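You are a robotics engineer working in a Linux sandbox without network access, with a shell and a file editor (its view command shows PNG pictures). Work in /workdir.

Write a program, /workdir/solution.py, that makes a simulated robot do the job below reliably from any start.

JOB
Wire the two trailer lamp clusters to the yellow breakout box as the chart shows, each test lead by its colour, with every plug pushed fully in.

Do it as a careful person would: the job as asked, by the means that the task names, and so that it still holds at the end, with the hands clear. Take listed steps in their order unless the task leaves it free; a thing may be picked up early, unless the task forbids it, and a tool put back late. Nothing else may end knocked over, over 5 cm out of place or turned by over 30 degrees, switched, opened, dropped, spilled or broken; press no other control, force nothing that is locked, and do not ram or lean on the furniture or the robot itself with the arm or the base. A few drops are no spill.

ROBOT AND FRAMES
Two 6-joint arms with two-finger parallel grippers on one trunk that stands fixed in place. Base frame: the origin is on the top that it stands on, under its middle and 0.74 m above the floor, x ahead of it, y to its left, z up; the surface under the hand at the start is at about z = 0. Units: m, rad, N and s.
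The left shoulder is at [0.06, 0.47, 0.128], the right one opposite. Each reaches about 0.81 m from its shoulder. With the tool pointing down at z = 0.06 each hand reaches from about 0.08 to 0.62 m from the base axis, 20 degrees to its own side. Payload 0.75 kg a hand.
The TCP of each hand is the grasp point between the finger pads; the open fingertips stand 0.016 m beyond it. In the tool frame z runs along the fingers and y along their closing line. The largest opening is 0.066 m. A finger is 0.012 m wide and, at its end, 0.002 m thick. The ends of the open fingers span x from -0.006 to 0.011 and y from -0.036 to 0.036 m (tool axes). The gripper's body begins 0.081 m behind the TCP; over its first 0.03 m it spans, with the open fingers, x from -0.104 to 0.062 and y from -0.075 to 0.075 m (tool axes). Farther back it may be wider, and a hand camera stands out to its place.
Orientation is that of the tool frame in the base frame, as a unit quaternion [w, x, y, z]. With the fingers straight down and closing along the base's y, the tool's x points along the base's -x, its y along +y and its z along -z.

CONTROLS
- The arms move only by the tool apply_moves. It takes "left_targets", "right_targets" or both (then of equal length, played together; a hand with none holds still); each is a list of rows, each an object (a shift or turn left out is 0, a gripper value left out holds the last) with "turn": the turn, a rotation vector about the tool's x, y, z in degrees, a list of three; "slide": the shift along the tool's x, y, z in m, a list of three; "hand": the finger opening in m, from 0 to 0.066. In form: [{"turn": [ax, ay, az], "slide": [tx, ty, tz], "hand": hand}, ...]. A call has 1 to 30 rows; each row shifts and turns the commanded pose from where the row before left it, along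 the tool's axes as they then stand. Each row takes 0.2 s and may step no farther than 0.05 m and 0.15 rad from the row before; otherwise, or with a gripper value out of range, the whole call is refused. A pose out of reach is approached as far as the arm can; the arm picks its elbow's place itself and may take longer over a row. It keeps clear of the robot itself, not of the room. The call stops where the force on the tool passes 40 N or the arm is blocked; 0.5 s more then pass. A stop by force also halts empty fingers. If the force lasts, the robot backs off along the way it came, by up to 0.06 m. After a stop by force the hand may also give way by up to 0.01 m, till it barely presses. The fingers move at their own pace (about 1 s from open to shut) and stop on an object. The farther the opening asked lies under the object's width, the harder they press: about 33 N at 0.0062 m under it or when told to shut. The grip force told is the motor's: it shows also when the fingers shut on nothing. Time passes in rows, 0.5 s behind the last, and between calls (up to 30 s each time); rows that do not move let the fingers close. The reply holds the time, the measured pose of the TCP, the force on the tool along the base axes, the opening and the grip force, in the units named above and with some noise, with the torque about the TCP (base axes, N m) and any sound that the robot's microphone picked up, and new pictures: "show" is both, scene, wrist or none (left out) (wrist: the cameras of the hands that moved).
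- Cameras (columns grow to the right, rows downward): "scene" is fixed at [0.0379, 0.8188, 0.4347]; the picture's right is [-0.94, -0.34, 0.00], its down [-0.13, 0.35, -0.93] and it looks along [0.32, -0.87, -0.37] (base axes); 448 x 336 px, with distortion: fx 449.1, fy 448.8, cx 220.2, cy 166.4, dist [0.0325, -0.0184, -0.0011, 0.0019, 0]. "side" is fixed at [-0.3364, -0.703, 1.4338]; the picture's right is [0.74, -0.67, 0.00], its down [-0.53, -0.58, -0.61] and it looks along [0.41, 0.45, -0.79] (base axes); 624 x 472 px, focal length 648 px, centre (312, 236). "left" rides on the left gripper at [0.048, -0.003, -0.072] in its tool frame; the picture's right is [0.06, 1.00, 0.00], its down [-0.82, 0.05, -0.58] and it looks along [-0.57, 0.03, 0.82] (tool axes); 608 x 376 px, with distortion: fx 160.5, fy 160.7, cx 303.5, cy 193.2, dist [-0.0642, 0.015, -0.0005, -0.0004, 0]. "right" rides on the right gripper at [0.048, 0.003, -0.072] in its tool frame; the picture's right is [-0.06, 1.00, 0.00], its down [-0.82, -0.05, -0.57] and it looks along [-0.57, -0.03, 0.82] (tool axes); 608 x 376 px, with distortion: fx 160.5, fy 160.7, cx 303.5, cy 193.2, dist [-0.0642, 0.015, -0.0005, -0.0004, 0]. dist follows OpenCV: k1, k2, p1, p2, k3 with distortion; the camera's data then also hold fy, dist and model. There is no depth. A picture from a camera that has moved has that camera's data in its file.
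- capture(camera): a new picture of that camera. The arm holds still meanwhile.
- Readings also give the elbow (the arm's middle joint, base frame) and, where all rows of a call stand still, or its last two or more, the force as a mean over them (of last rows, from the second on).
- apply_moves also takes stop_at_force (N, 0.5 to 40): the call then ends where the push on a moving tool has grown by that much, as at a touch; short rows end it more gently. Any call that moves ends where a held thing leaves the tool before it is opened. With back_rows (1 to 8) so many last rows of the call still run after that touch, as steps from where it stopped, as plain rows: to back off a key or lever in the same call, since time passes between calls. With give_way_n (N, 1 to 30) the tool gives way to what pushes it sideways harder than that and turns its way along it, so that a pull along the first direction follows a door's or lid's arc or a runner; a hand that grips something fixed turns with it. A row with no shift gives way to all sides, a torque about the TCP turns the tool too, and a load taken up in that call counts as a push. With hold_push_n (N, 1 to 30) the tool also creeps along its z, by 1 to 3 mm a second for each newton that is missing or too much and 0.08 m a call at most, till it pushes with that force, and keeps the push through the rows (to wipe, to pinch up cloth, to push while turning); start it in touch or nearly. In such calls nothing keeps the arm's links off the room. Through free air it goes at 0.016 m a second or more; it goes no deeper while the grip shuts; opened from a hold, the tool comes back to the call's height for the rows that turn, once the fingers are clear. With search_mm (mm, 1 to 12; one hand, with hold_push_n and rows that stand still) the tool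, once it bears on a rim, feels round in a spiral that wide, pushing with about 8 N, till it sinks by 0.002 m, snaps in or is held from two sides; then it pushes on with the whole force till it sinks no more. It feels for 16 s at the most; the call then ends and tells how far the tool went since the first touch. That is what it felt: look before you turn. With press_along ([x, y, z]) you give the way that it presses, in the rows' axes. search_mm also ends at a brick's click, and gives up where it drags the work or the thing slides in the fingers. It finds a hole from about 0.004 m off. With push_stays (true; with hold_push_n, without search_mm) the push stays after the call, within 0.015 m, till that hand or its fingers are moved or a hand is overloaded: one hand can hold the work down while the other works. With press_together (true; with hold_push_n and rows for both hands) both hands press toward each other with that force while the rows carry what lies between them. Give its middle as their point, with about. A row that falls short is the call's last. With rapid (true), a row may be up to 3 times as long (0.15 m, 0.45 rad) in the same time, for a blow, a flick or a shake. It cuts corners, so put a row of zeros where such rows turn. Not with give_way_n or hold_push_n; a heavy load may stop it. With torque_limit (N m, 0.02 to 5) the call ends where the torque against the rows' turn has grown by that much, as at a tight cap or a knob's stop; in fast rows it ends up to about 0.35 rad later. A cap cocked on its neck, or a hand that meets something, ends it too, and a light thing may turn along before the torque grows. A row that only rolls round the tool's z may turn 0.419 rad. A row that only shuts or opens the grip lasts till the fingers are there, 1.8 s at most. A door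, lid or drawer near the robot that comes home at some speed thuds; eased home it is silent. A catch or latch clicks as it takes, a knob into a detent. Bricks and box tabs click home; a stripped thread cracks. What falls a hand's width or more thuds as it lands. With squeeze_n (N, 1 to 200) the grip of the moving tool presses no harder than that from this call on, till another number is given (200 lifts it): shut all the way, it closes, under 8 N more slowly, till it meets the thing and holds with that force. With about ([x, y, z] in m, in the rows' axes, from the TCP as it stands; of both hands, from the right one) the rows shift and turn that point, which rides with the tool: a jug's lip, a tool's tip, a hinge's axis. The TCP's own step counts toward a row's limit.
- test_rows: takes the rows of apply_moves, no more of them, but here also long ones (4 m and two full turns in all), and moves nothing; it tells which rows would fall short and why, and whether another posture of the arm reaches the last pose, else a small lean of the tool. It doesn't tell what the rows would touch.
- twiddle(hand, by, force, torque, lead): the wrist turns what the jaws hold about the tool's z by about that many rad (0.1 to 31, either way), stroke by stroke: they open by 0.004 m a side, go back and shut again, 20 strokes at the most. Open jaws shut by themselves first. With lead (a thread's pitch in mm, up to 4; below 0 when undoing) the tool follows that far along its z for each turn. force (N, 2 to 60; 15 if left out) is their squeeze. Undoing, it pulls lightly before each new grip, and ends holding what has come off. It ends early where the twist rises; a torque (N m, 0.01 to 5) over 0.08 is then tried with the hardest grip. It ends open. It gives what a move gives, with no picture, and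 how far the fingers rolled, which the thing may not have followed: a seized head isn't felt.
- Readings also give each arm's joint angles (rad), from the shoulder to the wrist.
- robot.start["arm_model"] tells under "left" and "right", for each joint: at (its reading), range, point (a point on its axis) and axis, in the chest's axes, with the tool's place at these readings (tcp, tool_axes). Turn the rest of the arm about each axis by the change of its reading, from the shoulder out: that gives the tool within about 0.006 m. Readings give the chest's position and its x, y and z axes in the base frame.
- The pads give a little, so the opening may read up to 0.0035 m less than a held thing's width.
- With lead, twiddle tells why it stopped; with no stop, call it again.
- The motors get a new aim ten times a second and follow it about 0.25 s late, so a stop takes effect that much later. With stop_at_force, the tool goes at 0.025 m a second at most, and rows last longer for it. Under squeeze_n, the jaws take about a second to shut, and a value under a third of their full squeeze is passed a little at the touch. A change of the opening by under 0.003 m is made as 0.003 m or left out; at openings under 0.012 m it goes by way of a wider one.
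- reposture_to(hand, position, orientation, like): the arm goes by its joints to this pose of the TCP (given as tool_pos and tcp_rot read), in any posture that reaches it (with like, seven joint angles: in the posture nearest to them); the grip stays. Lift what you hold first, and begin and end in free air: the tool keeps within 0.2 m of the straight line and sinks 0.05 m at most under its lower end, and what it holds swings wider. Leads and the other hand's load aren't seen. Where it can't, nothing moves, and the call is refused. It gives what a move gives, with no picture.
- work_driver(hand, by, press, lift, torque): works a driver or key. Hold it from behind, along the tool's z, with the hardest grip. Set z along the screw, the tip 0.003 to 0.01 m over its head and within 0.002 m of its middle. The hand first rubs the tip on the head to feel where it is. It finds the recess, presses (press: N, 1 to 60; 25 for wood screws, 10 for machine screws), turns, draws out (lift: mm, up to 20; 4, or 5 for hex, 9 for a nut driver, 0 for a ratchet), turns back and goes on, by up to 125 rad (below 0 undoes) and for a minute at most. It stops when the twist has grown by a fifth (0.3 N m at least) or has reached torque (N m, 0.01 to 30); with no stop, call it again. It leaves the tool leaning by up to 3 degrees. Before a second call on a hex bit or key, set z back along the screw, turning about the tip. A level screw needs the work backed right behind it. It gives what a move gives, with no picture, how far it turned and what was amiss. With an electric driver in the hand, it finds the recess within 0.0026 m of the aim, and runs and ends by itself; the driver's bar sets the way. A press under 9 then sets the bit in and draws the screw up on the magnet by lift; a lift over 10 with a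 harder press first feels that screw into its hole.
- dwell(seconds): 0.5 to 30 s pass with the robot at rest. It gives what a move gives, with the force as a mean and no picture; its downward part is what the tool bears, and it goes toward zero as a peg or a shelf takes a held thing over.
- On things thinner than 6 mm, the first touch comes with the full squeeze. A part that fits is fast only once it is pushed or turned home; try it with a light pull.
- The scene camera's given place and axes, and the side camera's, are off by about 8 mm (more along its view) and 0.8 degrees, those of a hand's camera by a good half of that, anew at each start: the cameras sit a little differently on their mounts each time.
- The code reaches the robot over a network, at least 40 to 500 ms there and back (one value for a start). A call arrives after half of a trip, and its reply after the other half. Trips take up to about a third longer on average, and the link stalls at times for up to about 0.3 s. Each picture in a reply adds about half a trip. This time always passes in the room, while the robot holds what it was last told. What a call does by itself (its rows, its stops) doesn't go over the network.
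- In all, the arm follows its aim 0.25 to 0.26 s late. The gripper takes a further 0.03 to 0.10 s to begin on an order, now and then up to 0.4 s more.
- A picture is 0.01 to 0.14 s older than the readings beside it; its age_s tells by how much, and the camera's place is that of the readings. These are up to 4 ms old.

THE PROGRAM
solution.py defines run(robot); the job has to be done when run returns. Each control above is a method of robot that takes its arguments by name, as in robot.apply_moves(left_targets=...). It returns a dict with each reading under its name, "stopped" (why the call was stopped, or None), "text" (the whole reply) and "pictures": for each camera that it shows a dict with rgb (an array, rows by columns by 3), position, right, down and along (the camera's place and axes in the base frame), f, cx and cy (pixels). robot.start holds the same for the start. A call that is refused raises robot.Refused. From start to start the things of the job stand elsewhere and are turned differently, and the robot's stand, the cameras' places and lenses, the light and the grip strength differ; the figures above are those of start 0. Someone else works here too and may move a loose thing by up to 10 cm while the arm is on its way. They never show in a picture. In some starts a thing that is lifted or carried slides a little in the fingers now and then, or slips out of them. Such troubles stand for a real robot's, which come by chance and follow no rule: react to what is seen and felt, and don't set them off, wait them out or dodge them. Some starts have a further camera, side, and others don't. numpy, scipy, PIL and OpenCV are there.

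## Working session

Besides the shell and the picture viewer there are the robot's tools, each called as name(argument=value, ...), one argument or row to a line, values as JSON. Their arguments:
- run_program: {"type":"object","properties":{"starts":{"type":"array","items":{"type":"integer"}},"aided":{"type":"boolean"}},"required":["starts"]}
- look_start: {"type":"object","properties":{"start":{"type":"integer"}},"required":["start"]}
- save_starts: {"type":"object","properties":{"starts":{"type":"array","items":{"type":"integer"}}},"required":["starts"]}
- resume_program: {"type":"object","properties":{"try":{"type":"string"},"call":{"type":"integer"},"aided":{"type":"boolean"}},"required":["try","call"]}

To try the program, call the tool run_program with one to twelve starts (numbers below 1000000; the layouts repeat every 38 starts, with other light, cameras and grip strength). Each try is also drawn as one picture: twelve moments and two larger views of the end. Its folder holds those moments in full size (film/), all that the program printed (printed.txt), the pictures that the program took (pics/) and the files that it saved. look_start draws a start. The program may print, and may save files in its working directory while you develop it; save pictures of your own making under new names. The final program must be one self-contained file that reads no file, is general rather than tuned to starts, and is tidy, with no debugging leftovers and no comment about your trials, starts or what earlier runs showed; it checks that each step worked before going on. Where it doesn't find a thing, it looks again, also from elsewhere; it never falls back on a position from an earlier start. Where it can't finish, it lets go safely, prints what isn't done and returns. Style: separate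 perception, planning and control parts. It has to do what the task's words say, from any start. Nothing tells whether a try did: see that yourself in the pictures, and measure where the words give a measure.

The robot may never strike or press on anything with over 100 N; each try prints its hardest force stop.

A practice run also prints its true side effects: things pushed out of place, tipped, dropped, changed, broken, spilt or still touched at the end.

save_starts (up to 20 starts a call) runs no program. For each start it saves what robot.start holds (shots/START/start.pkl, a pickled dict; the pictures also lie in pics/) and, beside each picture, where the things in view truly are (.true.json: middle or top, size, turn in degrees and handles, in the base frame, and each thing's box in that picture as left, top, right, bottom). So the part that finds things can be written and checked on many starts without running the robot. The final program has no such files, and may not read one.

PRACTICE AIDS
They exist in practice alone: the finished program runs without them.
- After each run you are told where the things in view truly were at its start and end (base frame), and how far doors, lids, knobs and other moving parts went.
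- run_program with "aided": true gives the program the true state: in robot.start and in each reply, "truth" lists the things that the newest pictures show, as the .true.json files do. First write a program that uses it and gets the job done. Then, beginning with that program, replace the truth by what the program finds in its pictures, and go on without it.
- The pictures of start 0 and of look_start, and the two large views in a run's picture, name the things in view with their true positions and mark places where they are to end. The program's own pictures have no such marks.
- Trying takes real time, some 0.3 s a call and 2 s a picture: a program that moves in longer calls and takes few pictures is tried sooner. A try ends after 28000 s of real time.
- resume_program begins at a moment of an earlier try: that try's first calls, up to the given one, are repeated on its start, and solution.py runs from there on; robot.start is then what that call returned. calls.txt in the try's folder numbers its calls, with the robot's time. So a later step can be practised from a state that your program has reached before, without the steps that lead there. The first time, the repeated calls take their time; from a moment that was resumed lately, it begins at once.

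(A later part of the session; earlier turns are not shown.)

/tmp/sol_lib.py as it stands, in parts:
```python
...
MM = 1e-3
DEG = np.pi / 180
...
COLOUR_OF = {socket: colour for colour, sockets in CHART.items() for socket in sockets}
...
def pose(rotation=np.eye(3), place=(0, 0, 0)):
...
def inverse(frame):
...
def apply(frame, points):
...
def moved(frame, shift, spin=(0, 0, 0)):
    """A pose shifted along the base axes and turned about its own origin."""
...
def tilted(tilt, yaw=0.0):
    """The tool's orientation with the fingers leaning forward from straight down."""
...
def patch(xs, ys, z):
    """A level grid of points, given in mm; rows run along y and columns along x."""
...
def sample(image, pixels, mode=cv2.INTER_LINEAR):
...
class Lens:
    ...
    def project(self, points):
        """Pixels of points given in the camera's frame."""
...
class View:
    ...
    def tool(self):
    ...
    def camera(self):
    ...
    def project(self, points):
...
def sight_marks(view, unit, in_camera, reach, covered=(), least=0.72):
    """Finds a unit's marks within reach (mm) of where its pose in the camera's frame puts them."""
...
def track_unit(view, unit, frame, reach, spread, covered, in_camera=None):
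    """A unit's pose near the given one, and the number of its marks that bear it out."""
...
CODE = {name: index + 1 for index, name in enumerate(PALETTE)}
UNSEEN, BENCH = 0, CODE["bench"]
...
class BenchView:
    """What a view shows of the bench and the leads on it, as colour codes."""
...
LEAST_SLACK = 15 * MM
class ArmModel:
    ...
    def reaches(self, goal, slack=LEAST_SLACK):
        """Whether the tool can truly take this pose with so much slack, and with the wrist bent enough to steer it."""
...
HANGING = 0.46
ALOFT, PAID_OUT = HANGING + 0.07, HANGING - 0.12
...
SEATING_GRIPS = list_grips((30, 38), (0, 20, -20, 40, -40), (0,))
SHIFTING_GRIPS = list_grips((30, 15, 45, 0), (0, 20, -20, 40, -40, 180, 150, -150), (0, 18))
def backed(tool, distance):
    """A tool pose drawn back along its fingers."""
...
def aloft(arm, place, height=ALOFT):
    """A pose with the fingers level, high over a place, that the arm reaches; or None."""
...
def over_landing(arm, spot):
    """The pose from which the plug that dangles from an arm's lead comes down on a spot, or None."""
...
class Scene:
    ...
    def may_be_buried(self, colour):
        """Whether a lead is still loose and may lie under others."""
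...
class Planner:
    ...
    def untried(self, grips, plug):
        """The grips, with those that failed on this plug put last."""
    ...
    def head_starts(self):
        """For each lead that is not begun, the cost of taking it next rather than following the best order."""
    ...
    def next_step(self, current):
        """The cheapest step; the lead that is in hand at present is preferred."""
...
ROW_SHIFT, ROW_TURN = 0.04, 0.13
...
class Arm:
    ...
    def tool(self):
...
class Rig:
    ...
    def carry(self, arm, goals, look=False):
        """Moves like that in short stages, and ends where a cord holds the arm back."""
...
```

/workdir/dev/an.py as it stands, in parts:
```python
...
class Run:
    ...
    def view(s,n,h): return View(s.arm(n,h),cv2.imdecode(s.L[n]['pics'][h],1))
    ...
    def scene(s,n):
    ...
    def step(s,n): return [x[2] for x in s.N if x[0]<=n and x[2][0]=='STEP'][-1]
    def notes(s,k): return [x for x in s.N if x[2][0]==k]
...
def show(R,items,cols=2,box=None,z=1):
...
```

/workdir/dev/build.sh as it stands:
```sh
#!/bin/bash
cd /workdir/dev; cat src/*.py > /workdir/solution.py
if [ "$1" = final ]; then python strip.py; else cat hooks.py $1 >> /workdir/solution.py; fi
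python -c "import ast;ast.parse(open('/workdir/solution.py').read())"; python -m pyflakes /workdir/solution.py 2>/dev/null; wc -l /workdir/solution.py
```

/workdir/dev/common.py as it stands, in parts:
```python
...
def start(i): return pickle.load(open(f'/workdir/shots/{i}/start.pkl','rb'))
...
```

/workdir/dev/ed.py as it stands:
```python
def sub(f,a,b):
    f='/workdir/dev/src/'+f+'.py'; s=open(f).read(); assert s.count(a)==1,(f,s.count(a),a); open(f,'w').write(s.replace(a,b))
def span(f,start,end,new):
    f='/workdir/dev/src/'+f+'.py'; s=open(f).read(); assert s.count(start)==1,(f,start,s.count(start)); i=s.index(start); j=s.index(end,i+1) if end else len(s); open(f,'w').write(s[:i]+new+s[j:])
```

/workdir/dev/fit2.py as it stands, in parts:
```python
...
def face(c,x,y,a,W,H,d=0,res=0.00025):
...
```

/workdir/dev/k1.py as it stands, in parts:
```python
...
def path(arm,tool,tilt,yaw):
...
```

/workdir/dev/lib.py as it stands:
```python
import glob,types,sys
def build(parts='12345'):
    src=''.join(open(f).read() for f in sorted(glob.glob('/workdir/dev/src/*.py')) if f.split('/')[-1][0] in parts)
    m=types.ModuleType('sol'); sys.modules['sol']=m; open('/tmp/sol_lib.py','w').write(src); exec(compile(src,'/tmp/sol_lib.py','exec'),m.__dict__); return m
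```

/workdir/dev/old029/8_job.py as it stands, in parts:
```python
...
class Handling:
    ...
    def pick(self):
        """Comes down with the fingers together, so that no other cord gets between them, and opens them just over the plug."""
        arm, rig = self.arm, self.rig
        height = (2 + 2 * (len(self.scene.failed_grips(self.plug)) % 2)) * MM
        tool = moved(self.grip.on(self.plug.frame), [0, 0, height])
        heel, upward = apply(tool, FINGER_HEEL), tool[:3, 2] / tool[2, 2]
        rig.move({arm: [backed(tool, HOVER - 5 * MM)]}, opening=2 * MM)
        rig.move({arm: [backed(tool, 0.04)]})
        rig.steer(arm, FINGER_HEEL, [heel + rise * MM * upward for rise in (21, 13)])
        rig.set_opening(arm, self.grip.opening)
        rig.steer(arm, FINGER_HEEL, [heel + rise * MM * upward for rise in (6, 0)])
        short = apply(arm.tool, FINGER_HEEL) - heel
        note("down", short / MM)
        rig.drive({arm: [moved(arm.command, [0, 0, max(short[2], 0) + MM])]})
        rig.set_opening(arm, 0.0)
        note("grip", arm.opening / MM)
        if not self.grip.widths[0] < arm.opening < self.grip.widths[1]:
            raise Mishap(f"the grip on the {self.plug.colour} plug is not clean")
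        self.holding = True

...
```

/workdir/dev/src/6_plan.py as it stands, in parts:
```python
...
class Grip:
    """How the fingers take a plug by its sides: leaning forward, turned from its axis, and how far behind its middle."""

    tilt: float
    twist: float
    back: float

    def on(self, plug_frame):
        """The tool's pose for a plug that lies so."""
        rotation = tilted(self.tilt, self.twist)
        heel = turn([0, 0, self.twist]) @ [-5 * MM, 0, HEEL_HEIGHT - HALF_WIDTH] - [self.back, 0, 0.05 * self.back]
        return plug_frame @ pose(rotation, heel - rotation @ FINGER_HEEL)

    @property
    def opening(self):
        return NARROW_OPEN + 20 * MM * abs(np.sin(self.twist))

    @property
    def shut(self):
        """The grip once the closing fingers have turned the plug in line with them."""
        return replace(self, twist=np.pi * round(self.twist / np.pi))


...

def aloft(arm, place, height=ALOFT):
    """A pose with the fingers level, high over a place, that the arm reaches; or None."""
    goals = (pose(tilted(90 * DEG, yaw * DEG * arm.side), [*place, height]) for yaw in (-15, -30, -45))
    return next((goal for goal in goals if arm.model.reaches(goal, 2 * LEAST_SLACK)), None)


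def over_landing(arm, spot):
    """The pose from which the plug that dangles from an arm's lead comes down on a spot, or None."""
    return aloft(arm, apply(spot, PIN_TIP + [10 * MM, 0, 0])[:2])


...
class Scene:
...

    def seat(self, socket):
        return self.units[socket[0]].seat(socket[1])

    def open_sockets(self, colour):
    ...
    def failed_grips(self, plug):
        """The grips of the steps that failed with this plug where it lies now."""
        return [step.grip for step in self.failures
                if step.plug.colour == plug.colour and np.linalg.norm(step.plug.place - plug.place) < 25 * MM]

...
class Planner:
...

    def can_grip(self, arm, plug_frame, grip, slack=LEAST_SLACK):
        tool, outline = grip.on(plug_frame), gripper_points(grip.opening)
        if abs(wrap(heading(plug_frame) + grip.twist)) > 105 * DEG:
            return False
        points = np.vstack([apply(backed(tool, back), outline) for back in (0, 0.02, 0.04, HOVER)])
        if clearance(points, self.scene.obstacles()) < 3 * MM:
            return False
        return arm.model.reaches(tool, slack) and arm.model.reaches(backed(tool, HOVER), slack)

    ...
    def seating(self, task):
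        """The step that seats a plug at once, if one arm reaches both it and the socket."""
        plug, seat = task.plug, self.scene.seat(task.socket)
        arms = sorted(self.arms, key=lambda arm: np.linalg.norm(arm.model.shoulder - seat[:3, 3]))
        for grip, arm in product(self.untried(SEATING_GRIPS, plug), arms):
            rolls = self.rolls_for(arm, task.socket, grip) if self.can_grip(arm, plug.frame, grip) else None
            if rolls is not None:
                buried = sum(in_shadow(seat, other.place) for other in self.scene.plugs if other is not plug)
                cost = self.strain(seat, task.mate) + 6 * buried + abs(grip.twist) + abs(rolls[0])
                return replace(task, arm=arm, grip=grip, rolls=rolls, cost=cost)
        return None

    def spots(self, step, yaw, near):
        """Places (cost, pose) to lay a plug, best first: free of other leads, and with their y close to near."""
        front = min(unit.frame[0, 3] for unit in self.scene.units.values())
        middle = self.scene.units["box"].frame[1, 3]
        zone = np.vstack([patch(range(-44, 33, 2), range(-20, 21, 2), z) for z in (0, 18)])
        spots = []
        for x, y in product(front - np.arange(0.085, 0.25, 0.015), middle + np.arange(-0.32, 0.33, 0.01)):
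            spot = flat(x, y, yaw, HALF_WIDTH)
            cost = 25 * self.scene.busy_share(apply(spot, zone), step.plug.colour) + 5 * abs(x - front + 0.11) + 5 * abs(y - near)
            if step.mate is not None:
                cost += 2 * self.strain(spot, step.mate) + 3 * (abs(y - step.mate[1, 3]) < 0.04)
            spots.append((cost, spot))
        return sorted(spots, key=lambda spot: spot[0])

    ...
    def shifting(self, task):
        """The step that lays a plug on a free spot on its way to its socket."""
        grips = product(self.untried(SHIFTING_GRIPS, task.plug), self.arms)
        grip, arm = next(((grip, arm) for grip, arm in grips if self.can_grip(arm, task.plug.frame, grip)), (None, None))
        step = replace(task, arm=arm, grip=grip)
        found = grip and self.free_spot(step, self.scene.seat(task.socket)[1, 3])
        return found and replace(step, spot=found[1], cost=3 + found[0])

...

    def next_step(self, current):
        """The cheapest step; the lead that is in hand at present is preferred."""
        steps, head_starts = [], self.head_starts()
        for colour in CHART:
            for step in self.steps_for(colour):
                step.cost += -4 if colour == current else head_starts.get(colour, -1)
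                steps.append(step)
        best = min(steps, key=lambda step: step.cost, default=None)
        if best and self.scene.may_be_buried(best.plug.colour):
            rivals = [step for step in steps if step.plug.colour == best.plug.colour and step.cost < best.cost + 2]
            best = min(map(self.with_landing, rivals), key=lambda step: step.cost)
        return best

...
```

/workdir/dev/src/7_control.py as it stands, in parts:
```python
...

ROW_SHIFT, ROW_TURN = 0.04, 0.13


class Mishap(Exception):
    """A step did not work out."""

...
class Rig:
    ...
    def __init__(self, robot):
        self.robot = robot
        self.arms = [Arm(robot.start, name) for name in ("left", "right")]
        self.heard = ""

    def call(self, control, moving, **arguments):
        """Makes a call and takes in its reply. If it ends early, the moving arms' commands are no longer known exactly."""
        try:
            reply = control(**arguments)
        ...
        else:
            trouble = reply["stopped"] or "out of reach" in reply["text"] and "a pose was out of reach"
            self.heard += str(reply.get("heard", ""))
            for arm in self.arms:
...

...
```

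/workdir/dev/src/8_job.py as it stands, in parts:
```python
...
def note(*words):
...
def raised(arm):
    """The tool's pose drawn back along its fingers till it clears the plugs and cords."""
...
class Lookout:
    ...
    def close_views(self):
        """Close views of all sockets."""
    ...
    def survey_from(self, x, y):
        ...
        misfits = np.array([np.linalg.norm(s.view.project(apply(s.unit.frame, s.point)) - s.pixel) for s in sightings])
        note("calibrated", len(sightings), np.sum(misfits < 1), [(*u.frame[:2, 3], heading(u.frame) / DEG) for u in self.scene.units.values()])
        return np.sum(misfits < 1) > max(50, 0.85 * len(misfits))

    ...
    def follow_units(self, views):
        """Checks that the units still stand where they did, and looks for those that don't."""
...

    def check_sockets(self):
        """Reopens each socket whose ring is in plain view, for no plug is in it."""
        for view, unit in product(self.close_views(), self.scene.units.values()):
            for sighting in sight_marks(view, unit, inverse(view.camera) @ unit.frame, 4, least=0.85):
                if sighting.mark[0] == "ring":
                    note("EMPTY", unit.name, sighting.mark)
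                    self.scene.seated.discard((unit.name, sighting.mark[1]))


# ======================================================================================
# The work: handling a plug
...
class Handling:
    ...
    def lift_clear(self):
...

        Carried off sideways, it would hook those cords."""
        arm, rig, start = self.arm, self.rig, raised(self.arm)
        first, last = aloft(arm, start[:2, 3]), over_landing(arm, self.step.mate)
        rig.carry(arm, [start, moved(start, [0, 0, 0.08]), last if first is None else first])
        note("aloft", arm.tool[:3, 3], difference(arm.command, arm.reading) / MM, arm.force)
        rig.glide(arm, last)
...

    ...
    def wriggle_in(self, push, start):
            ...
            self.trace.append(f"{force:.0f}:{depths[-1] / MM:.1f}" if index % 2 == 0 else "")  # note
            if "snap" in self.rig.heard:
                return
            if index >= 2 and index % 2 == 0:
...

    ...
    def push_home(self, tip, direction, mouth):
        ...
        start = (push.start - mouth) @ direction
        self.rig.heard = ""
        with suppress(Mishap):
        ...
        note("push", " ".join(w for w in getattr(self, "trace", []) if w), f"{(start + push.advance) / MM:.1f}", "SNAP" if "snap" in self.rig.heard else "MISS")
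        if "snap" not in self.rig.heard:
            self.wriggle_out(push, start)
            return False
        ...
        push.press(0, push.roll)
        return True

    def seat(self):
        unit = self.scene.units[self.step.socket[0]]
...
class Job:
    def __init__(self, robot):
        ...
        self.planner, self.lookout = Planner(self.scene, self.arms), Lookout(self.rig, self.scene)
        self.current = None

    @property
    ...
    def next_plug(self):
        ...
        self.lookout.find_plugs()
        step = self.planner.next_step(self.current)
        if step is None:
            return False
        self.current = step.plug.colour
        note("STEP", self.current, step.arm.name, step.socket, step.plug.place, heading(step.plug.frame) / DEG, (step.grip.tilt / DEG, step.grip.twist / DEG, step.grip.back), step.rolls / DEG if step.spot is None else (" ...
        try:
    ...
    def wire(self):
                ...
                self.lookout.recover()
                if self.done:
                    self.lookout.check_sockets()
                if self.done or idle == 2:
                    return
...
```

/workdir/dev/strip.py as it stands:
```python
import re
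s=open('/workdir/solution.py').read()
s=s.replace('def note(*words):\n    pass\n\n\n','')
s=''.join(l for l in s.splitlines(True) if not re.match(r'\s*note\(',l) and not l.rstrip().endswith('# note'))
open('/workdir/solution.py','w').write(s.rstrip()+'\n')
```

```bash
cd /workdir/dev; cat > e.py <<'E'
from ed import *
span('6_plan','def aloft(arm, place, height=ALOFT):','def over_landing','''def aloft(arm, place, height=ALOFT, tilt=90, yaws=(-15, -30, -45)):
    """A pose over a place that the arm reaches, with the fingers at a tilt and at one of these yaws (degrees); or None."""
    goals = (pose(tilted(tilt * DEG, yaw * DEG * arm.side), [*place, height]) for yaw in yaws)
    return next((goal for goal in goals if arm.model.reaches(goal, 2 * LEAST_SLACK)), None)


def way_aloft(arm, front):
    """Poses that take a plug up from the bench, forward and pin first, so that a cord across its lead slides off behind it.

    Lifted level and backward, the plug would hook that cord."""
    x, y = arm.tool[:2, 3]
    ahead = min(x + 0.07, front - 0.06)
    stages = (((x + 2 * ahead) / 3, 0.11, 55), (ahead, 0.18, 80), (ahead, 0.27, 90))
    goals = [aloft(arm, [place, y], height, tilt, (0, -20, -40)) for place, height, tilt in stages] + [aloft(arm, [x, y])]
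    return [backed(arm.tool, 0.04)] + [goal for goal in goals if goal is not None]


''')
sub('6_plan','''    def seat(self, socket):
        return self.units[socket[0]].seat(socket[1])
''','''    @property
    def front(self):
        """The x of the nearest unit's face."""
        return min(unit.frame[0, 3] for unit in self.units.values())

    def seat(self, socket):
        return self.units[socket[0]].seat(socket[1])
''')
sub('6_plan','''        front = min(unit.frame[0, 3] for unit in self.scene.units.values())
        middle = self.scene.units["box"].frame[1, 3]
''','''        front, middle = self.scene.front, self.scene.units["box"].frame[1, 3]
''')
sub('6_plan','np.linalg.norm(step.plug.place - plug.place) < 25 * MM]','np.linalg.norm(step.plug.place - plug.place) < 33 * MM]')
sub('6_plan','''        arms = sorted(self.arms, key=lambda arm: np.linalg.norm(arm.model.shoulder - seat[:3, 3]))
        for grip, arm in product(self.untried(SEATING_GRIPS, plug), arms):
''','''        for grip, arm in product(self.untried(SEATING_GRIPS, plug), self.nearest_arms(seat)):
''')
sub('6_plan','''    def can_grip(self, arm''','''    def nearest_arms(self, frame):
        return sorted(self.arms, key=lambda arm: np.linalg.norm(arm.model.shoulder - frame[:3, 3]))

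    def can_grip(self, arm''')
sub('6_plan','product(self.untried(SHIFTING_GRIPS, task.plug), self.arms)','product(self.untried(SHIFTING_GRIPS, task.plug), self.nearest_arms(task.plug.frame))')
sub('6_plan','''    def next_step(self, current):
        """The cheapest step; the lead that is in hand at present is preferred."""''','''    def next_step(self):
        """The cheapest step. A lead that is begun is finished first, before other cords come to lie on it."""''')
sub('6_plan','step.cost += -4 if colour == current else head_starts.get(colour, -1)','step.cost += head_starts[colour] if self.scene.may_be_buried(colour) else -20')
sub('8_job','''        arm, rig, start = self.arm, self.rig, raised(self.arm)
        first, last = aloft(arm, start[:2, 3]), over_landing(arm, self.step.mate)
        rig.carry(arm, [start, moved(start, [0, 0, 0.08]), last if first is None else first])
''','''        arm, rig = self.arm, self.rig
        way, last = way_aloft(arm, self.scene.front), over_landing(arm, self.step.mate)
        rig.carry(arm, way if way[-1][2, 3] > HANGING else way + [last])
''')
sub('8_job','''        self.current = None
''','')
sub('8_job','''        step = self.planner.next_step(self.current)
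''','''        step = self.planner.next_step()
''')
sub('8_job','''        self.current = step.plug.colour
        note("STEP", self.current,''','''        note("STEP", step.plug.colour,''')
sub('8_job','''            raise
        return True
''','''            raise
        self.scene.failures = [failure for failure in self.scene.failures if failure.plug.colour != step.plug.colour]
        return True
''')
E
python e.py; cat > v.py <<'E'
from an import *
R=Run('035_start8'); ns=[e['n'] for e in R.L[1:] if len(e['pics'])==2][-2:]
show(R,[(n,h) for n in ns for h in('left','right')],z=1.15)
E
python v.py && echo ok
```

```text
ok
```

View /workdir/view/a.png

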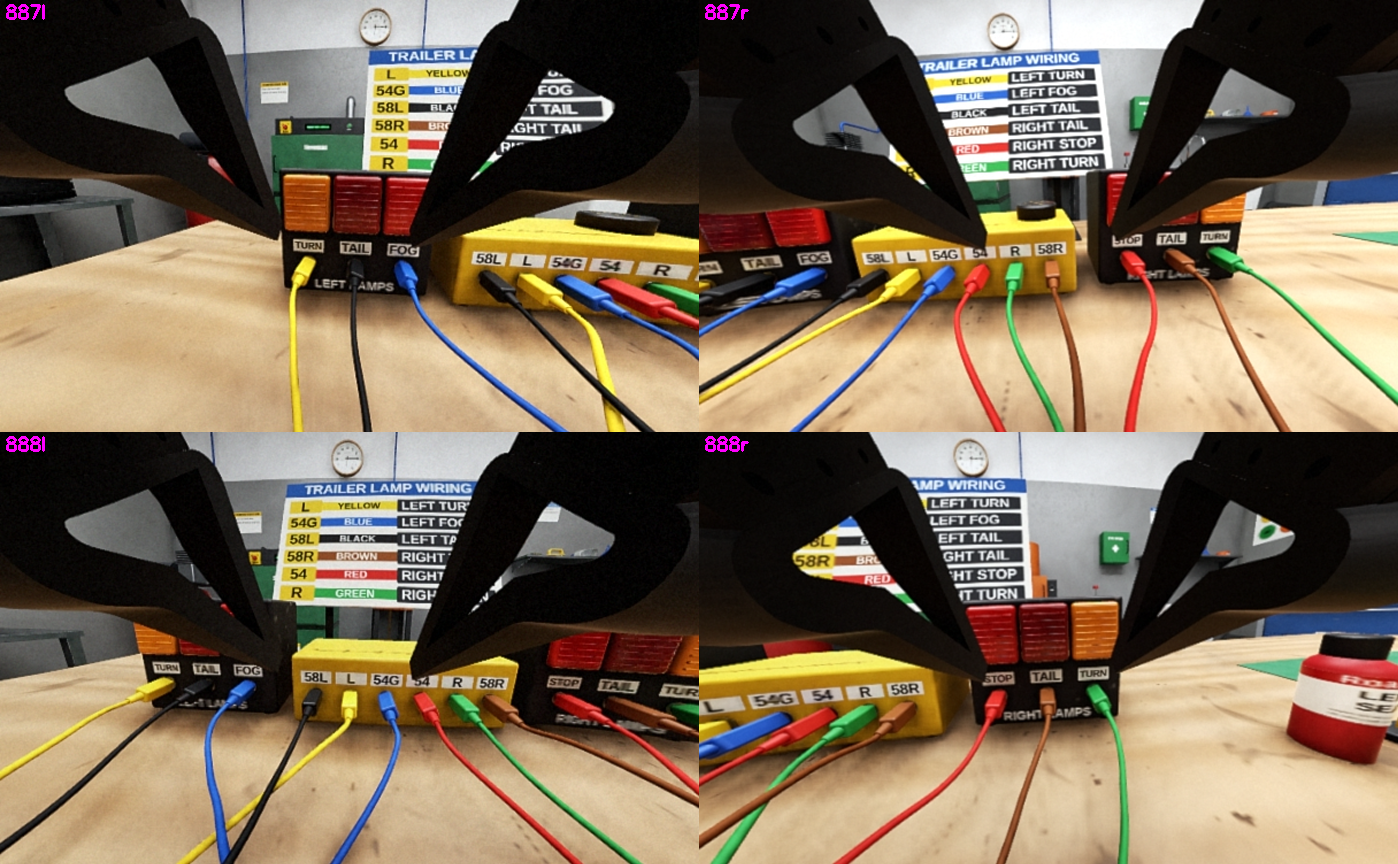

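```bash
cd /workdir/dev; cat > b21.py <<'E'
from an import *
import glob
def stats(R,ns,sc):
    ring={s:[] for s in COLOUR_OF}; col={s:[] for s in COLOUR_OF}
    for n in ns:
        for h in('left','right'):
            v=R.view(n,h); codes=BenchView(v,[]).codes
            for u in sc.units.values():
                f,k=track_unit(v,u,u.frame,10,[0.006,0.006,0.002,0.05],set(COLOUR_OF))
                if k<2: continue
                seen={}
                for least in (0.6,0.7,0.75,0.8,0.85,0.9):
                    for s in sight_marks(v,u,inverse(v.camera)@f,3,least=least):
                        if s.mark[0]=='ring': seen[s.mark[1]]=least
                for l,p in u.sockets.items():
                    ring[u.name,l].append(seen.get(l,0))
                    pts=apply(f,p+patch(range(-22,-3,2),range(-3,4),3))
                    c=sample(codes,v.project(pts),cv2.INTER_NEAREST)
                    d=abs(apply(inverse(f),v.camera[:3,3])[1]-p[1])
                    if (c!=UNSEEN).mean()>0.7: col[u.name,l].append((d,(c==CODE[COLOUR_OF[u.name,l]]).sum()/(c!=UNSEEN).sum()))
    return ' '.join('%2d/%s'%(100*max(ring[s],default=-.01),'%3d'%(100*min(col[s])[1]) if col[s] else ' --') for s in COLOUR_OF)
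print('   ',' '.join((c[:3]+s[0][0]).ljust(6) for s,c in COLOUR_OF.items()))
for p in sorted(glob.glob('/workdir/runs/035*')):
    R=Run(os.path.basename(p)); two=[e['n'] for e in R.L[1:] if len(e['pics'])==2]
    print(p[-2:],'F',stats(R,two[-2:],R.scene(two[-1])))
    n0=R.notes('calibrated')[-1][0]; ns=[n for n in two if n<=n0][-7:-5]; R2=R
    for n in ns: R.L[n]['cal']=R.L[n0+1]['cal']
    print(p[-2:],'E',stats(R,ns,R.scene(n0+1)))
E
python b21.py
```

```text
    yelb   yell   blub   blul   blab   blal   brob   bror   redb   redr   greb   grer  
10 F  0/100  0/100  0/100  0/100  0/ 72  0/ 85  0/ 87  0/100  0/100  0/100  0/100  0/100
10 E 80/ 22 90/  0 80/  0 90/  0 75/  0 90/ 24 75/ 14 90/  0 80/  0 90/  0 80/  0 90/  0
11 F  0/100  0/100  0/100  0/100  0/ 40  0/ 71  0/100  0/100  0/100  0/100  0/100  0/100
11 E 80/ 40 90/  0 80/  0 90/  0 80/  0 90/ 41 80/  5 90/  0 80/  0 90/  0 75/  0 90/  0
21 F  0/100  0/100  0/100  0/100  0/ 72  0/ 91  0/ 94  0/ 91  0/100  0/100  0/100  0/100
21 E 75/ 30 90/  0 75/  0 90/  0 75/  0 90/ 35 75/ 11 90/  0 75/  0 90/  0 75/  0 90/  0
22 F  0/100  0/100  0/100  0/100  0/ 74  0/ 81  0/100  0/100  0/100  0/100  0/100  0/100
22 E 85/ 30 90/  0 80/  0 90/  0 80/  0 90/ 15 80/  0 90/  0 80/  0 90/  0 80/  0 90/  0
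25 F  0/100  0/100  0/100  0/100  0/ 72  0/ 81  0/ 90  0/100  0/100  0/100  0/100  0/100
25 E 80/ 35 90/  0 80/  0 90/  0 80/  0 90/ 31 80/ 10 90/  0 80/  0 90/  0 80/  0 90/  0
t3 F  0/100  0/100  0/100  0/100  0/ 65  0/ 81  0/ 95  0/100  0/100 90/  0  0/100  0/100
t3 E 80/ 40 90/  0 80/  0 90/  0 80/  0 90/ 54 75/  5 90/  0 75/  0 90/  0 75/  0 90/  0
34 F  0/100  0/100  0/100  0/100  0/ 71  0/ 72  0/100  0/ 94  0/100  0/100  0/100  0/100
34 E 85/ 32 90/  0 85/  0 90/  0 80/  0 90/ 50 85/  5 90/  0 80/  0 90/  0 80/  0 90/  0
t4 F  0/100  0/100  0/100  0/100  0/ 82  0/ 72  0/ 90  0/100  0/100  0/100  0/100  0/100
t4 E 80/ 51 90/  0 80/  0 90/  0 75/  0 90/ 40 80/ 10 90/  0 80/  0 90/  0 80/  0 90/  0
t6 F  0/100  0/100  0/100  0/100  0/ 55  0/ 94  0/ 80  0/100  0/100  0/100  0/100  0/100
t6 E 80/ 32 90/  0 75/  0 90/  0 75/  0 90/ 45 75/ 15 90/  0 75/  0 90/  0 75/  0 90/  0
t7 F  0/100  0/100  0/100  0/100  0/ 87  0/100  0/ 90  0/100  0/100  0/100  0/100  0/100
t7 E 85/ 24 90/  0 85/  0 90/  0 85/  0 90/ 11 85/  1 90/  0 85/  0 90/  0 85/  0 90/  0
t8 F  0/100  0/100  0/100  0/100  0/ 60  0/100  0/ 85  0/ 92  0/100  0/100  0/100  0/100
t8 E 80/ 32 90/  0 75/  0 90/  0 75/  0 90/ 41 80/  5 90/  0 75/  0 90/  0 75/  0 90/  0
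t9 F  0/100  0/100  0/100  0/100  0/ 81  0/100  0/100  0/ 90  0/100  0/100  0/100  0/100
t9 E 85/ 40 90/  0 85/  0 90/  0 80/  0 90/ 28 80/  1 90/  0 80/  0 90/  0 80/  0 90/  0
```

```bash
cd /workdir/dev; cat > e.py <<'E'
from ed import *
span('8_job','    def check_sockets(self):','\n\n# =====','''    def check_sockets(self):
        """Reopens each socket whose ring is in plain view, for no plug is in it."""
        scene = self.scene
        self.follow_units(self.close_views())
        for view, unit in product(self.close_views(), scene.units.values()):
            frame, agreed = track_unit(view, unit, unit.frame, 10, [0.006, 0.006, 0.002, 0.05], scene.seated)
            marks = [s.mark for s in sight_marks(view, unit, inverse(view.camera) @ frame, 3, least=0.69)] if agreed >= 2 else []
            note("EMPTY" if any(kind == "ring" and (unit.name, label) in scene.seated for kind, label in marks) else "full", unit.name, agreed)
            scene.seated -= {(unit.name, label) for kind, label in marks if kind == "ring"}
''')
sub('7_control','self.heard = ""','self.heard = set()')
sub('7_control','self.heard += str(reply.get("heard", ""))','self.heard |= {sound for sound in (SEATED_SOUND, PULLED_SOUND) if sound in str(reply.get("heard"))}')
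sub('7_control','ROW_SHIFT, ROW_TURN = 0.04, 0.13\n','ROW_SHIFT, ROW_TURN = 0.04, 0.13\n\n# What the microphone picks up when a plug goes home, and when one is pulled out.\nSEATED_SOUND, PULLED_SOUND = "snap", "pop"\n')
sub('8_job','            if "snap" in self.rig.heard:\n','            if SEATED_SOUND in self.rig.heard:\n')
sub('8_job','self.rig.heard = ""','self.rig.heard.discard(SEATED_SOUND)')
sub('8_job','        if "snap" not in self.rig.heard:\n','        if SEATED_SOUND not in self.rig.heard:\n')
sub('8_job','''                if self.done:
                    self.lookout.check_sockets()
''','''                if self.done or PULLED_SOUND in self.rig.heard:
                    self.lookout.check_sockets()
                    self.rig.heard.clear()
''')
E
python e.py; ./build.sh
```

```text
1894 /workdir/solution.py
```

run_program(
  starts=[3,22,12,13,15,16,17,18,19,23,24,29],
  aided=true,
)

```text
start 3: the program ran to its end; ended at 1656 s after 1045 calls; force stops 0; side effects: none; picture: runs/037_start3/film.png
truly, at the start (base frame, m): yellow test lead middle [0.27, 0.087, 0.003]; yellow plug middle [0.365, 0.133, 0.007], turned -92.0 degrees; yellow plug middle [0.403, 0.086, 0.007], turned -81.0 degrees; blue test lead middle [0.248, -0.15, 0.003]; blue plug middle [0.345, -0.076, 0.007], turned -65.0 degrees; blue plug middle [0.366, -0.121, 0.007], turned -65.0 degrees; black test lead middle [0.245, 0.293, 0.003]; black plug middle [0.364, 0.315, 0.007], turned -91.0 degrees; black plug middle [0.363, 0.265, 0.007], turned -91.0 degrees; brown test lead middle [0.236, 0.158, 0.003]; brown plug middle [0.336, 0.226, 0.007], turned -68.0 degrees; brown plug middle [0.355, 0.18, 0.007], turned -68.0 degrees; red test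 lead middle [0.278, -0.244, 0.003]; red plug middle [0.39, -0.199, 0.007], turned -80.0 degrees; red plug middle [0.399, -0.249, 0.007], turned -80.0 degrees; green test lead middle [0.259, 0.049, 0.004]
truly, at the end (base frame, m): yellow test lead middle [0.341, 0.206, 0.02]; yellow plug middle [0.437, 0.101, 0.036], turned 90.0 degrees; yellow plug middle [0.454, 0.309, 0.036], turned -93.0 degrees; blue test lead middle [0.331, 0.151, 0.017]; blue plug middle [0.449, 0.217, 0.036], turned -93.0 degrees; blue plug middle [0.438, 0.067, 0.036], turned -90.0 degrees; black test lead middle [0.345, 0.209, 0.016]; black plug middle [0.437, 0.135, 0.036], turned -90.0 degrees; black plug middle [0.452, 0.263, 0.036], turned -93.0 degrees; brown test lead middle [0.344, -0.102, 0.016]; brown plug middle [0.449, -0.159, 0.037], turned -89.0 degrees; brown plug middle [0.437, -0.035, 0.036], turned -90.0 degrees; red test lead middle [0.34, -0.049, 0.025]; red plug middle [0.448, -0.113, 0.036], turned -108.0 degrees; red plug middle [0.437, 0.033, 0.036], turned -90.0 degrees; green test lead middle [0.338, -0.109, 0.016]
Trying anew: a cord is caught.
Trying anew: the green plug is not held well.
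Trying anew: a cord is caught.
Trying anew: the brown plug is not held well.
seated 12 steps 16 pushes 18 mishaps 4 calls 1045 t 1656.4 cpu 235

start 22: the program ran to its end; ended at 1415 s after 747 calls; force stops 0; side effects: none; picture: runs/037_start22/film.png
truly, at the start (base frame, m): yellow test lead middle [0.281, 0.072, 0.004]; yellow plug middle [0.4, 0.069, 0.007], turned -102.0 degrees; yellow plug middle [0.392, 0.019, 0.007], turned -102.0 degrees; blue test lead middle [0.25, -0.176, 0.003]; blue plug middle [0.364, -0.136, 0.007], turned -82.0 degrees; blue plug middle [0.371, -0.185, 0.007], turned -82.0 degrees; black test lead middle [0.19, 0.254, 0.003]; black plug middle [0.311, 0.263, 0.007], turned -97.0 degrees; black plug middle [0.304, 0.214, 0.007], turned -97.0 degrees; brown test lead middle [0.221, 0.136, 0.003]; brown plug middle [0.341, 0.175, 0.007], turned -81.0 degrees; brown plug middle [0.334, 0.127, 0.007], turned -81.0 degrees; red test lead middle [0.247, -0.348, 0.003]; red plug middle [0.324, -0.256, 0.007], turned -50.0 degrees; red plug middle [0.356, -0.294, 0.007], turned -51.0 degrees; green test lead middle [0.248, -0.033, 0.003]
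truly, at the end (base frame, m): yellow test lead middle [0.353, 0.156, 0.022]; yellow plug middle [0.437, 0.051, 0.036], turned -171.0 degrees; yellow plug middle [0.443, 0.259, 0.036], turned 93.0 degrees; blue test lead middle [0.329, 0.091, 0.02]; blue plug middle [0.448, 0.167, 0.036], turned -86.0 degrees; blue plug middle [0.437, 0.017, 0.036], turned -90.0 degrees; black test lead middle [0.337, 0.159, 0.022]; black plug middle [0.437, 0.085, 0.036], turned -90.0 degrees; black plug middle [0.445, 0.213, 0.036], turned 52.0 degrees; brown test lead middle [0.335, -0.156, 0.016]; brown plug middle [0.437, -0.085, 0.036], turned -90.0 degrees; brown plug middle [0.459, -0.21, 0.036], turned -94.0 degrees; red test lead middle [0.338, -0.101, 0.019]; red plug middle [0.437, -0.017, 0.036], turned -89.0 degrees; red plug middle [0.462, -0.164, 0.036], turned -94.0 degrees; green test lead middle [0.342, -0.151, 0.021]
seated 12 steps 12 pushes 12 mishaps 0 calls 747 t 1414.4 cpu 155

start 12: the program ran to its end; ended at 1356 s after 809 calls; force stops 0; side effects: none; picture: runs/037_start12/film.png
truly, at the start (base frame, m): yellow test lead middle [0.289, 0.103, 0.003]; yellow plug middle [0.409, 0.109, 0.007], turned -99.0 degrees; yellow plug middle [0.402, 0.06, 0.007], turned -99.0 degrees; blue test lead middle [0.224, -0.116, 0.004]; blue plug middle [0.343, -0.086, 0.007], turned -81.0 degrees; blue plug middle [0.342, -0.132, 0.007], turned -85.0 degrees; black test lead middle [0.266, 0.3, 0.003]; black plug middle [0.384, 0.325, 0.007], turned -90.0 degrees; black plug middle [0.384, 0.275, 0.007], turned -90.0 degrees; brown test lead middle [0.198, 0.152, 0.003]; brown plug middle [0.321, 0.152, 0.007], turned -102.0 degrees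; brown plug middle [0.308, 0.103, 0.007], turned -102.0 degrees; red test lead middle [0.277, -0.253, 0.003]; red plug middle [0.395, -0.224, 0.007], turned -88.0 degrees; red plug middle [0.397, -0.274, 0.007], turned -88.0 degrees; green test lead middle [0.266, -0.072, 0.003]
truly, at the end (base frame, m): yellow test lead middle [0.339, 0.199, 0.016]; yellow plug middle [0.441, 0.302, 0.036], turned -84.0 degrees; yellow plug middle [0.451, 0.102, 0.036], turned -93.0 degrees; blue test lead middle [0.335, 0.14, 0.019]; blue plug middle [0.45, 0.211, 0.036], turned -84.0 degrees; blue plug middle [0.449, 0.068, 0.036], turned -94.0 degrees; black test lead middle [0.347, 0.19, 0.016]; black plug middle [0.452, 0.136, 0.036], turned -102.0 degrees; black plug middle [0.445, 0.257, 0.036], turned -84.0 degrees; brown test lead middle [0.333, -0.101, 0.015]; brown plug middle [0.446, -0.034, 0.036], turned -92.0 degrees; brown plug middle [0.446, -0.154, 0.036], turned -90.0 degrees; red test lead middle [0.333, -0.039, 0.018]; red plug middle [0.448, 0.034, 0.036], turned -93.0 degrees; red plug middle [0.446, -0.108, 0.036], turned -90.0 degrees; green test lead middle [0.342, -0.094, 0.019]
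Trying anew: the grip on the brown plug is not clean.
Trying anew: the grip on the brown plug is not clean.
seated 12 steps 16 pushes 12 mishaps 2 calls 809 t 1355.7 cpu 179

start 13: the program ran to its end; ended at 1947 s after 994 calls; force stops 0; side effects: none; picture: runs/037_start13/film.png
truly, at the start (base frame, m): yellow test lead middle [0.262, 0.084, 0.003]; yellow plug middle [0.379, 0.122, 0.007], turned -82.0 degrees; yellow plug middle [0.382, 0.073, 0.007], turned -84.0 degrees; blue test lead middle [0.256, -0.134, 0.003]; blue plug middle [0.356, -0.068, 0.007], turned -71.0 degrees; blue plug middle [0.376, -0.112, 0.007], turned -71.0 degrees; black test lead middle [0.279, 0.273, 0.003]; black plug middle [0.389, 0.319, 0.007], turned -86.0 degrees; black plug middle [0.402, 0.27, 0.007], turned -80.0 degrees; brown test lead middle [0.215, 0.252, 0.004]; brown plug middle [0.33, 0.219, 0.007], turned -114.0 degrees; brown plug middle [0.309, 0.174, 0.007], turned -120.0 degrees; red test lead middle [0.243, -0.167, 0.005]; red plug middle [0.364, -0.188, 0.007], turned -113.0 degrees; red plug middle [0.343, -0.234, 0.007], turned -111.0 degrees; green test lead middle [0.235, -0.013, 0.003]
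truly, at the end (base frame, m): yellow test lead middle [0.339, 0.193, 0.026]; yellow plug middle [0.437, 0.101, 0.036], turned 91.0 degrees; yellow plug middle [0.445, 0.301, 0.036], turned -79.0 degrees; blue test lead middle [0.344, 0.139, 0.028]; blue plug middle [0.437, 0.068, 0.036], turned 90.0 degrees; blue plug middle [0.462, 0.211, 0.036], turned -79.0 degrees; black test lead middle [0.331, 0.204, 0.018]; black plug middle [0.453, 0.256, 0.036], turned -79.0 degrees; black plug middle [0.437, 0.135, 0.036], turned -90.0 degrees; brown test lead middle [0.327, -0.087, 0.031]; brown plug middle [0.434, -0.155, 0.036], turned -129.0 degrees; brown plug middle [0.436, -0.035, 0.036], turned -90.0 degrees; red test lead middle [0.323, -0.042, 0.018]; red plug middle [0.437, 0.034, 0.036], turned -91.0 degrees; red plug middle [0.436, -0.109, 0.036], turned -93.0 degrees; green test lead middle [0.329, -0.098, 0.019]
Trying anew: the green plug is not held well.
seated 12 steps 13 pushes 20 mishaps 1 calls 994 t 1946.3 cpu 170

start 15: the program ran to its end; ended at 2078 s after 1036 calls; force stops 0; side effects: none; picture: runs/037_start15/film.png
truly, at the start (base frame, m): yellow test lead middle [0.262, 0.053, 0.003]; yellow plug middle [0.373, 0.109, 0.007], turned -73.0 degrees; yellow plug middle [0.379, 0.063, 0.007], turned -70.0 degrees; blue test lead middle [0.267, -0.058, 0.003]; blue plug middle [0.384, -0.066, 0.007], turned -104.0 degrees; blue plug middle [0.378, -0.113, 0.007], turned -108.0 degrees; black test lead middle [0.258, 0.267, 0.003]; black plug middle [0.369, 0.316, 0.007], turned -78.0 degrees; black plug middle [0.379, 0.267, 0.007], turned -78.0 degrees; brown test lead middle [0.23, 0.161, 0.003]; brown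 plug middle [0.344, 0.202, 0.007], turned -82.0 degrees; brown plug middle [0.351, 0.153, 0.007], turned -82.0 degrees; red test lead middle [0.261, -0.208, 0.003]; red plug middle [0.381, -0.193, 0.007], turned -95.0 degrees; red plug middle [0.377, -0.242, 0.007], turned -95.0 degrees; green test lead middle [0.271, -0.001, 0.003]
truly, at the end (base frame, m): yellow test lead middle [0.336, 0.205, 0.017]; yellow plug middle [0.447, 0.303, 0.036], turned -89.0 degrees; yellow plug middle [0.437, 0.101, 0.036], turned -90.0 degrees; blue test lead middle [0.352, 0.136, 0.029]; blue plug middle [0.448, 0.211, 0.036], turned -89.0 degrees; blue plug middle [0.437, 0.067, 0.036], turned -90.0 degrees; black test lead middle [0.329, 0.204, 0.015]; black plug middle [0.448, 0.257, 0.036], turned -89.0 degrees; black plug middle [0.437, 0.135, 0.036], turned -90.0 degrees; brown test lead middle [0.324, -0.093, 0.018]; brown plug middle [0.437, -0.035, 0.036], turned -90.0 degrees; brown plug middle [0.439, -0.164, 0.036], turned -88.0 degrees; red test lead middle [0.343, -0.053, 0.02]; red plug middle [0.438, -0.118, 0.036], turned -92.0 degrees; red plug middle [0.437, 0.033, 0.036], turned -89.0 degrees; green test lead middle [0.334, -0.103, 0.015]
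Trying anew: a cord is caught.
Trying anew: the grip on the brown plug is not clean.
Trying anew: the green plug is not held well.
Trying anew: the grip on the brown plug is not clean.
Trying anew: a cord is caught.
Trying anew: a cord is caught.
Trying anew: the grip on the brown plug is not clean.
Trying anew: the brown plug was not where it could be gripped.
Trying anew: the brown plug was not where it could be gripped.
Trying anew: the grip on the brown plug is not clean.
seated 12 steps 23 pushes 13 mishaps 11 calls 1036 t 2078.3 cpu 282

start 16: the simulator could not run this start; take another

start 17: the program ran to its end; ended at 1385 s after 830 calls; force stops 0; side effects: none; picture: runs/037_start17/film.png
truly, at the start (base frame, m): yellow test lead middle [0.268, 0.16, 0.003]; yellow plug middle [0.39, 0.161, 0.007], turned -101.0 degrees; yellow plug middle [0.38, 0.112, 0.007], turned -101.0 degrees; blue test lead middle [0.258, -0.082, 0.003]; blue plug middle [0.362, -0.02, 0.007], turned -71.0 degrees; blue plug middle [0.379, -0.067, 0.007], turned -71.0 degrees; black test lead middle [0.305, 0.421, 0.003]; black plug middle [0.426, 0.42, 0.007], turned -102.0 degrees; black plug middle [0.415, 0.371, 0.007], turned -102.0 degrees; brown test lead middle [0.216, 0.282, 0.003]; brown plug middle [0.337, 0.269, 0.007], turned -108.0 degrees; brown plug middle [0.321, 0.221, 0.007], turned -108.0 degrees; red test lead middle [0.209, -0.167, 0.003]; red plug middle [0.322, -0.121, 0.007], turned -80.0 degrees; red plug middle [0.33, -0.171, 0.007], turned -80.0 degrees; green test lead middle [0.267, 0.032, 0.003]
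truly, at the end (base frame, m): yellow test lead middle [0.341, 0.263, 0.022]; yellow plug middle [0.427, 0.152, 0.036], turned -90.0 degrees; yellow plug middle [0.457, 0.353, 0.036], turned 79.0 degrees; blue test lead middle [0.332, 0.197, 0.025]; blue plug middle [0.427, 0.118, 0.036], turned 90.0 degrees; blue plug middle [0.462, 0.261, 0.036], turned -87.0 degrees; black test lead middle [0.33, 0.26, 0.019]; black plug middle [0.459, 0.307, 0.036], turned -87.0 degrees; black plug middle [0.428, 0.186, 0.036], turned -90.0 degrees; brown test lead middle [0.323, -0.046, 0.03]; brown plug middle [0.434, -0.109, 0.036], turned -103.0 degrees; brown plug middle [0.426, 0.016, 0.036], turned -90.0 degrees; red test lead middle [0.319, -0.003, 0.017]; red plug middle [0.427, 0.084, 0.036], turned -90.0 degrees; red plug middle [0.436, -0.063, 0.036], turned -92.0 degrees; green test lead middle [0.323, -0.058, 0.018]
seated 12 steps 12 pushes 13 mishaps 1 calls 830 t 1384.8 cpu 229

start 18: the simulator could not run this start; take another

start 19: the program ran to its end; ended at 1587 s after 883 calls; force stops 0; side effects: none; picture: runs/037_start19/film.png
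truly, at the start (base frame, m): yellow test lead middle [0.249, 0.131, 0.003]; yellow plug middle [0.364, 0.171, 0.007], turned -83.0 degrees; yellow plug middle [0.37, 0.121, 0.007], turned -83.0 degrees; blue test lead middle [0.231, -0.04, 0.003]; blue plug middle [0.349, -0.009, 0.007], turned -87.0 degrees; blue plug middle [0.351, -0.059, 0.007], turned -87.0 degrees; black test lead middle [0.277, 0.298, 0.003]; black plug middle [0.381, 0.36, 0.007], turned -71.0 degrees; black plug middle [0.397, 0.313, 0.007], turned -71.0 degrees; brown test lead middle [0.28, 0.209, 0.003]; brown plug middle [0.39, 0.261, 0.007], turned -76.0 degrees; brown plug middle [0.401, 0.212, 0.007], turned -76.0 degrees; red test lead middle [0.256, -0.202, 0.003]; red plug middle [0.373, -0.17, 0.007], turned -86.0 degrees; red plug middle [0.376, -0.22, 0.007], turned -86.0 degrees; green test lead middle [0.256, 0.055, 0.003]
truly, at the end (base frame, m): yellow test lead middle [0.34, 0.261, 0.018]; yellow plug middle [0.456, 0.355, 0.036], turned -87.0 degrees; yellow plug middle [0.437, 0.151, 0.036], turned -90.0 degrees; blue test lead middle [0.345, 0.192, 0.026]; blue plug middle [0.437, 0.118, 0.036], turned 111.0 degrees; blue plug middle [0.461, 0.263, 0.036], turned -87.0 degrees; black test lead middle [0.335, 0.255, 0.015]; black plug middle [0.459, 0.309, 0.036], turned -87.0 degrees; black plug middle [0.437, 0.185, 0.036], turned -90.0 degrees; brown test lead middle [0.324, -0.047, 0.016]; brown plug middle [0.437, 0.015, 0.036], turned -90.0 degrees; brown plug middle [0.441, -0.112, 0.036], turned -95.0 degrees; red test lead middle [0.331, -0.012, 0.025]; red plug middle [0.437, 0.083, 0.036], turned -91.0 degrees; red plug middle [0.445, -0.066, 0.036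], turned -94.0 degrees; green test lead middle [0.334, -0.044, 0.024]
seated 12 steps 12 pushes 17 mishaps 0 calls 883 t 1586.4 cpu 164

start 23: the simulator could not run this start; take another

start 24: the simulator could not run this start; take another

start 29: the simulator could not run this start; take another
```

```bash
cd /workdir/runs; ls -d 037*; for s in 16 18 23 24 29; do ls -la 037_start$s 2>/dev/null | head -12; done; df -h /workdir | tail -1; du -sh /workdir/runs; free -m | head -2; for d in 037*; do echo $d $(stat -c %y $d | cut -c12-19); done
```

```text
037_start12
037_start13
037_start15
037_start16
037_start17
037_start18
037_start19
037_start22
037_start23
037_start24
037_start29
037_start3
total 172
drwxr-xr-x  4 agent agent  4096 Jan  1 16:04 .
drwxr-xr-x 90 agent agent  4096 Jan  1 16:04 ..
drwxr-xr-x  2 agent agent 36864 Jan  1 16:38 .link
-rw-r--r--  1 agent agent  8323 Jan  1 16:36 notes.txt
drwxr-xr-x  2 agent agent 12288 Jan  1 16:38 pics
-rw-r--r--  1 agent agent    31 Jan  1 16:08 printed.txt
-rw-r--r--  1 agent agent 94971 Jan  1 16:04 solution.py
total 164
drwxr-xr-x  4 agent agent  4096 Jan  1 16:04 .
drwxr-xr-x 90 agent agent  4096 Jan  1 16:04 ..
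drwxr-xr-x  2 agent agent 36864 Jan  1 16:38 .link
-rw-r--r--  1 agent agent  7322 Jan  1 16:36 notes.txt
drwxr-xr-x  2 agent agent 12288 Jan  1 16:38 pics
-rw-r--r--  1 agent agent     0 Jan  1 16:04 printed.txt
-rw-r--r--  1 agent agent 94971 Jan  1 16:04 solution.py
total 168
drwxr-xr-x  4 agent agent  4096 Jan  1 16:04 .
drwxr-xr-x 90 agent agent  4096 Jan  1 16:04 ..
drwxr-xr-x  2 agent agent 36864 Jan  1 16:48 .link
-rw-r--r--  1 agent agent  7948 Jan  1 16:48 notes.txt
drwxr-xr-x  2 agent agent 12288 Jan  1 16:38 pics
-rw-r--r--  1 agent agent   118 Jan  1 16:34 printed.txt
-rw-r--r--  1 agent agent 94971 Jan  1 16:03 solution.py
total 168
drwxr-xr-x  4 agent agent  4096 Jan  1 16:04 .
drwxr-xr-x 90 agent agent  4096 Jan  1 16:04 ..
drwxr-xr-x  2 agent agent 36864 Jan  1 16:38 .link
-rw-r--r--  1 agent agent  7460 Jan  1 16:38 notes.txt
drwxr-xr-x  2 agent agent 12288 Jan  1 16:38 pics
-rw-r--r--  1 agent agent    46 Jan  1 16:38 printed.txt
-rw-r--r--  1 agent agent 94971 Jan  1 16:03 solution.py
total 168
drwxr-xr-x  4 agent agent  4096 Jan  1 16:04 .
drwxr-xr-x 90 agent agent  4096 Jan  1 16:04 ..
drwxr-xr-x  2 agent agent 36864 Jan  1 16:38 .link
-rw-r--r--  1 agent agent  7383 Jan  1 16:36 notes.txt
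drwxr-xr-x  2 agent agent 12288 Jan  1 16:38 pics
-rw-r--r--  1 agent agent   121 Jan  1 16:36 printed.txt
-rw-r--r--  1 agent agent 94971 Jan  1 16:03 solution.py
/dev/vda        252G  9.2G   72G  12% /
7.2G	/workdir/runs
               total        used        free      shared  buff/cache   available
Mem:            3984         379        3420          13         426        3605
037_start12 16:58:26
037_start13 17:15:34
037_start15 17:17:49
037_start16 16:04:28
037_start17 17:01:07
037_start18 16:04:24
037_start19 17:04:50
037_start22 17:00:06
037_start23 16:04:08
037_start24 16:04:08
037_start29 16:04:09
037_start3 17:11:51
```

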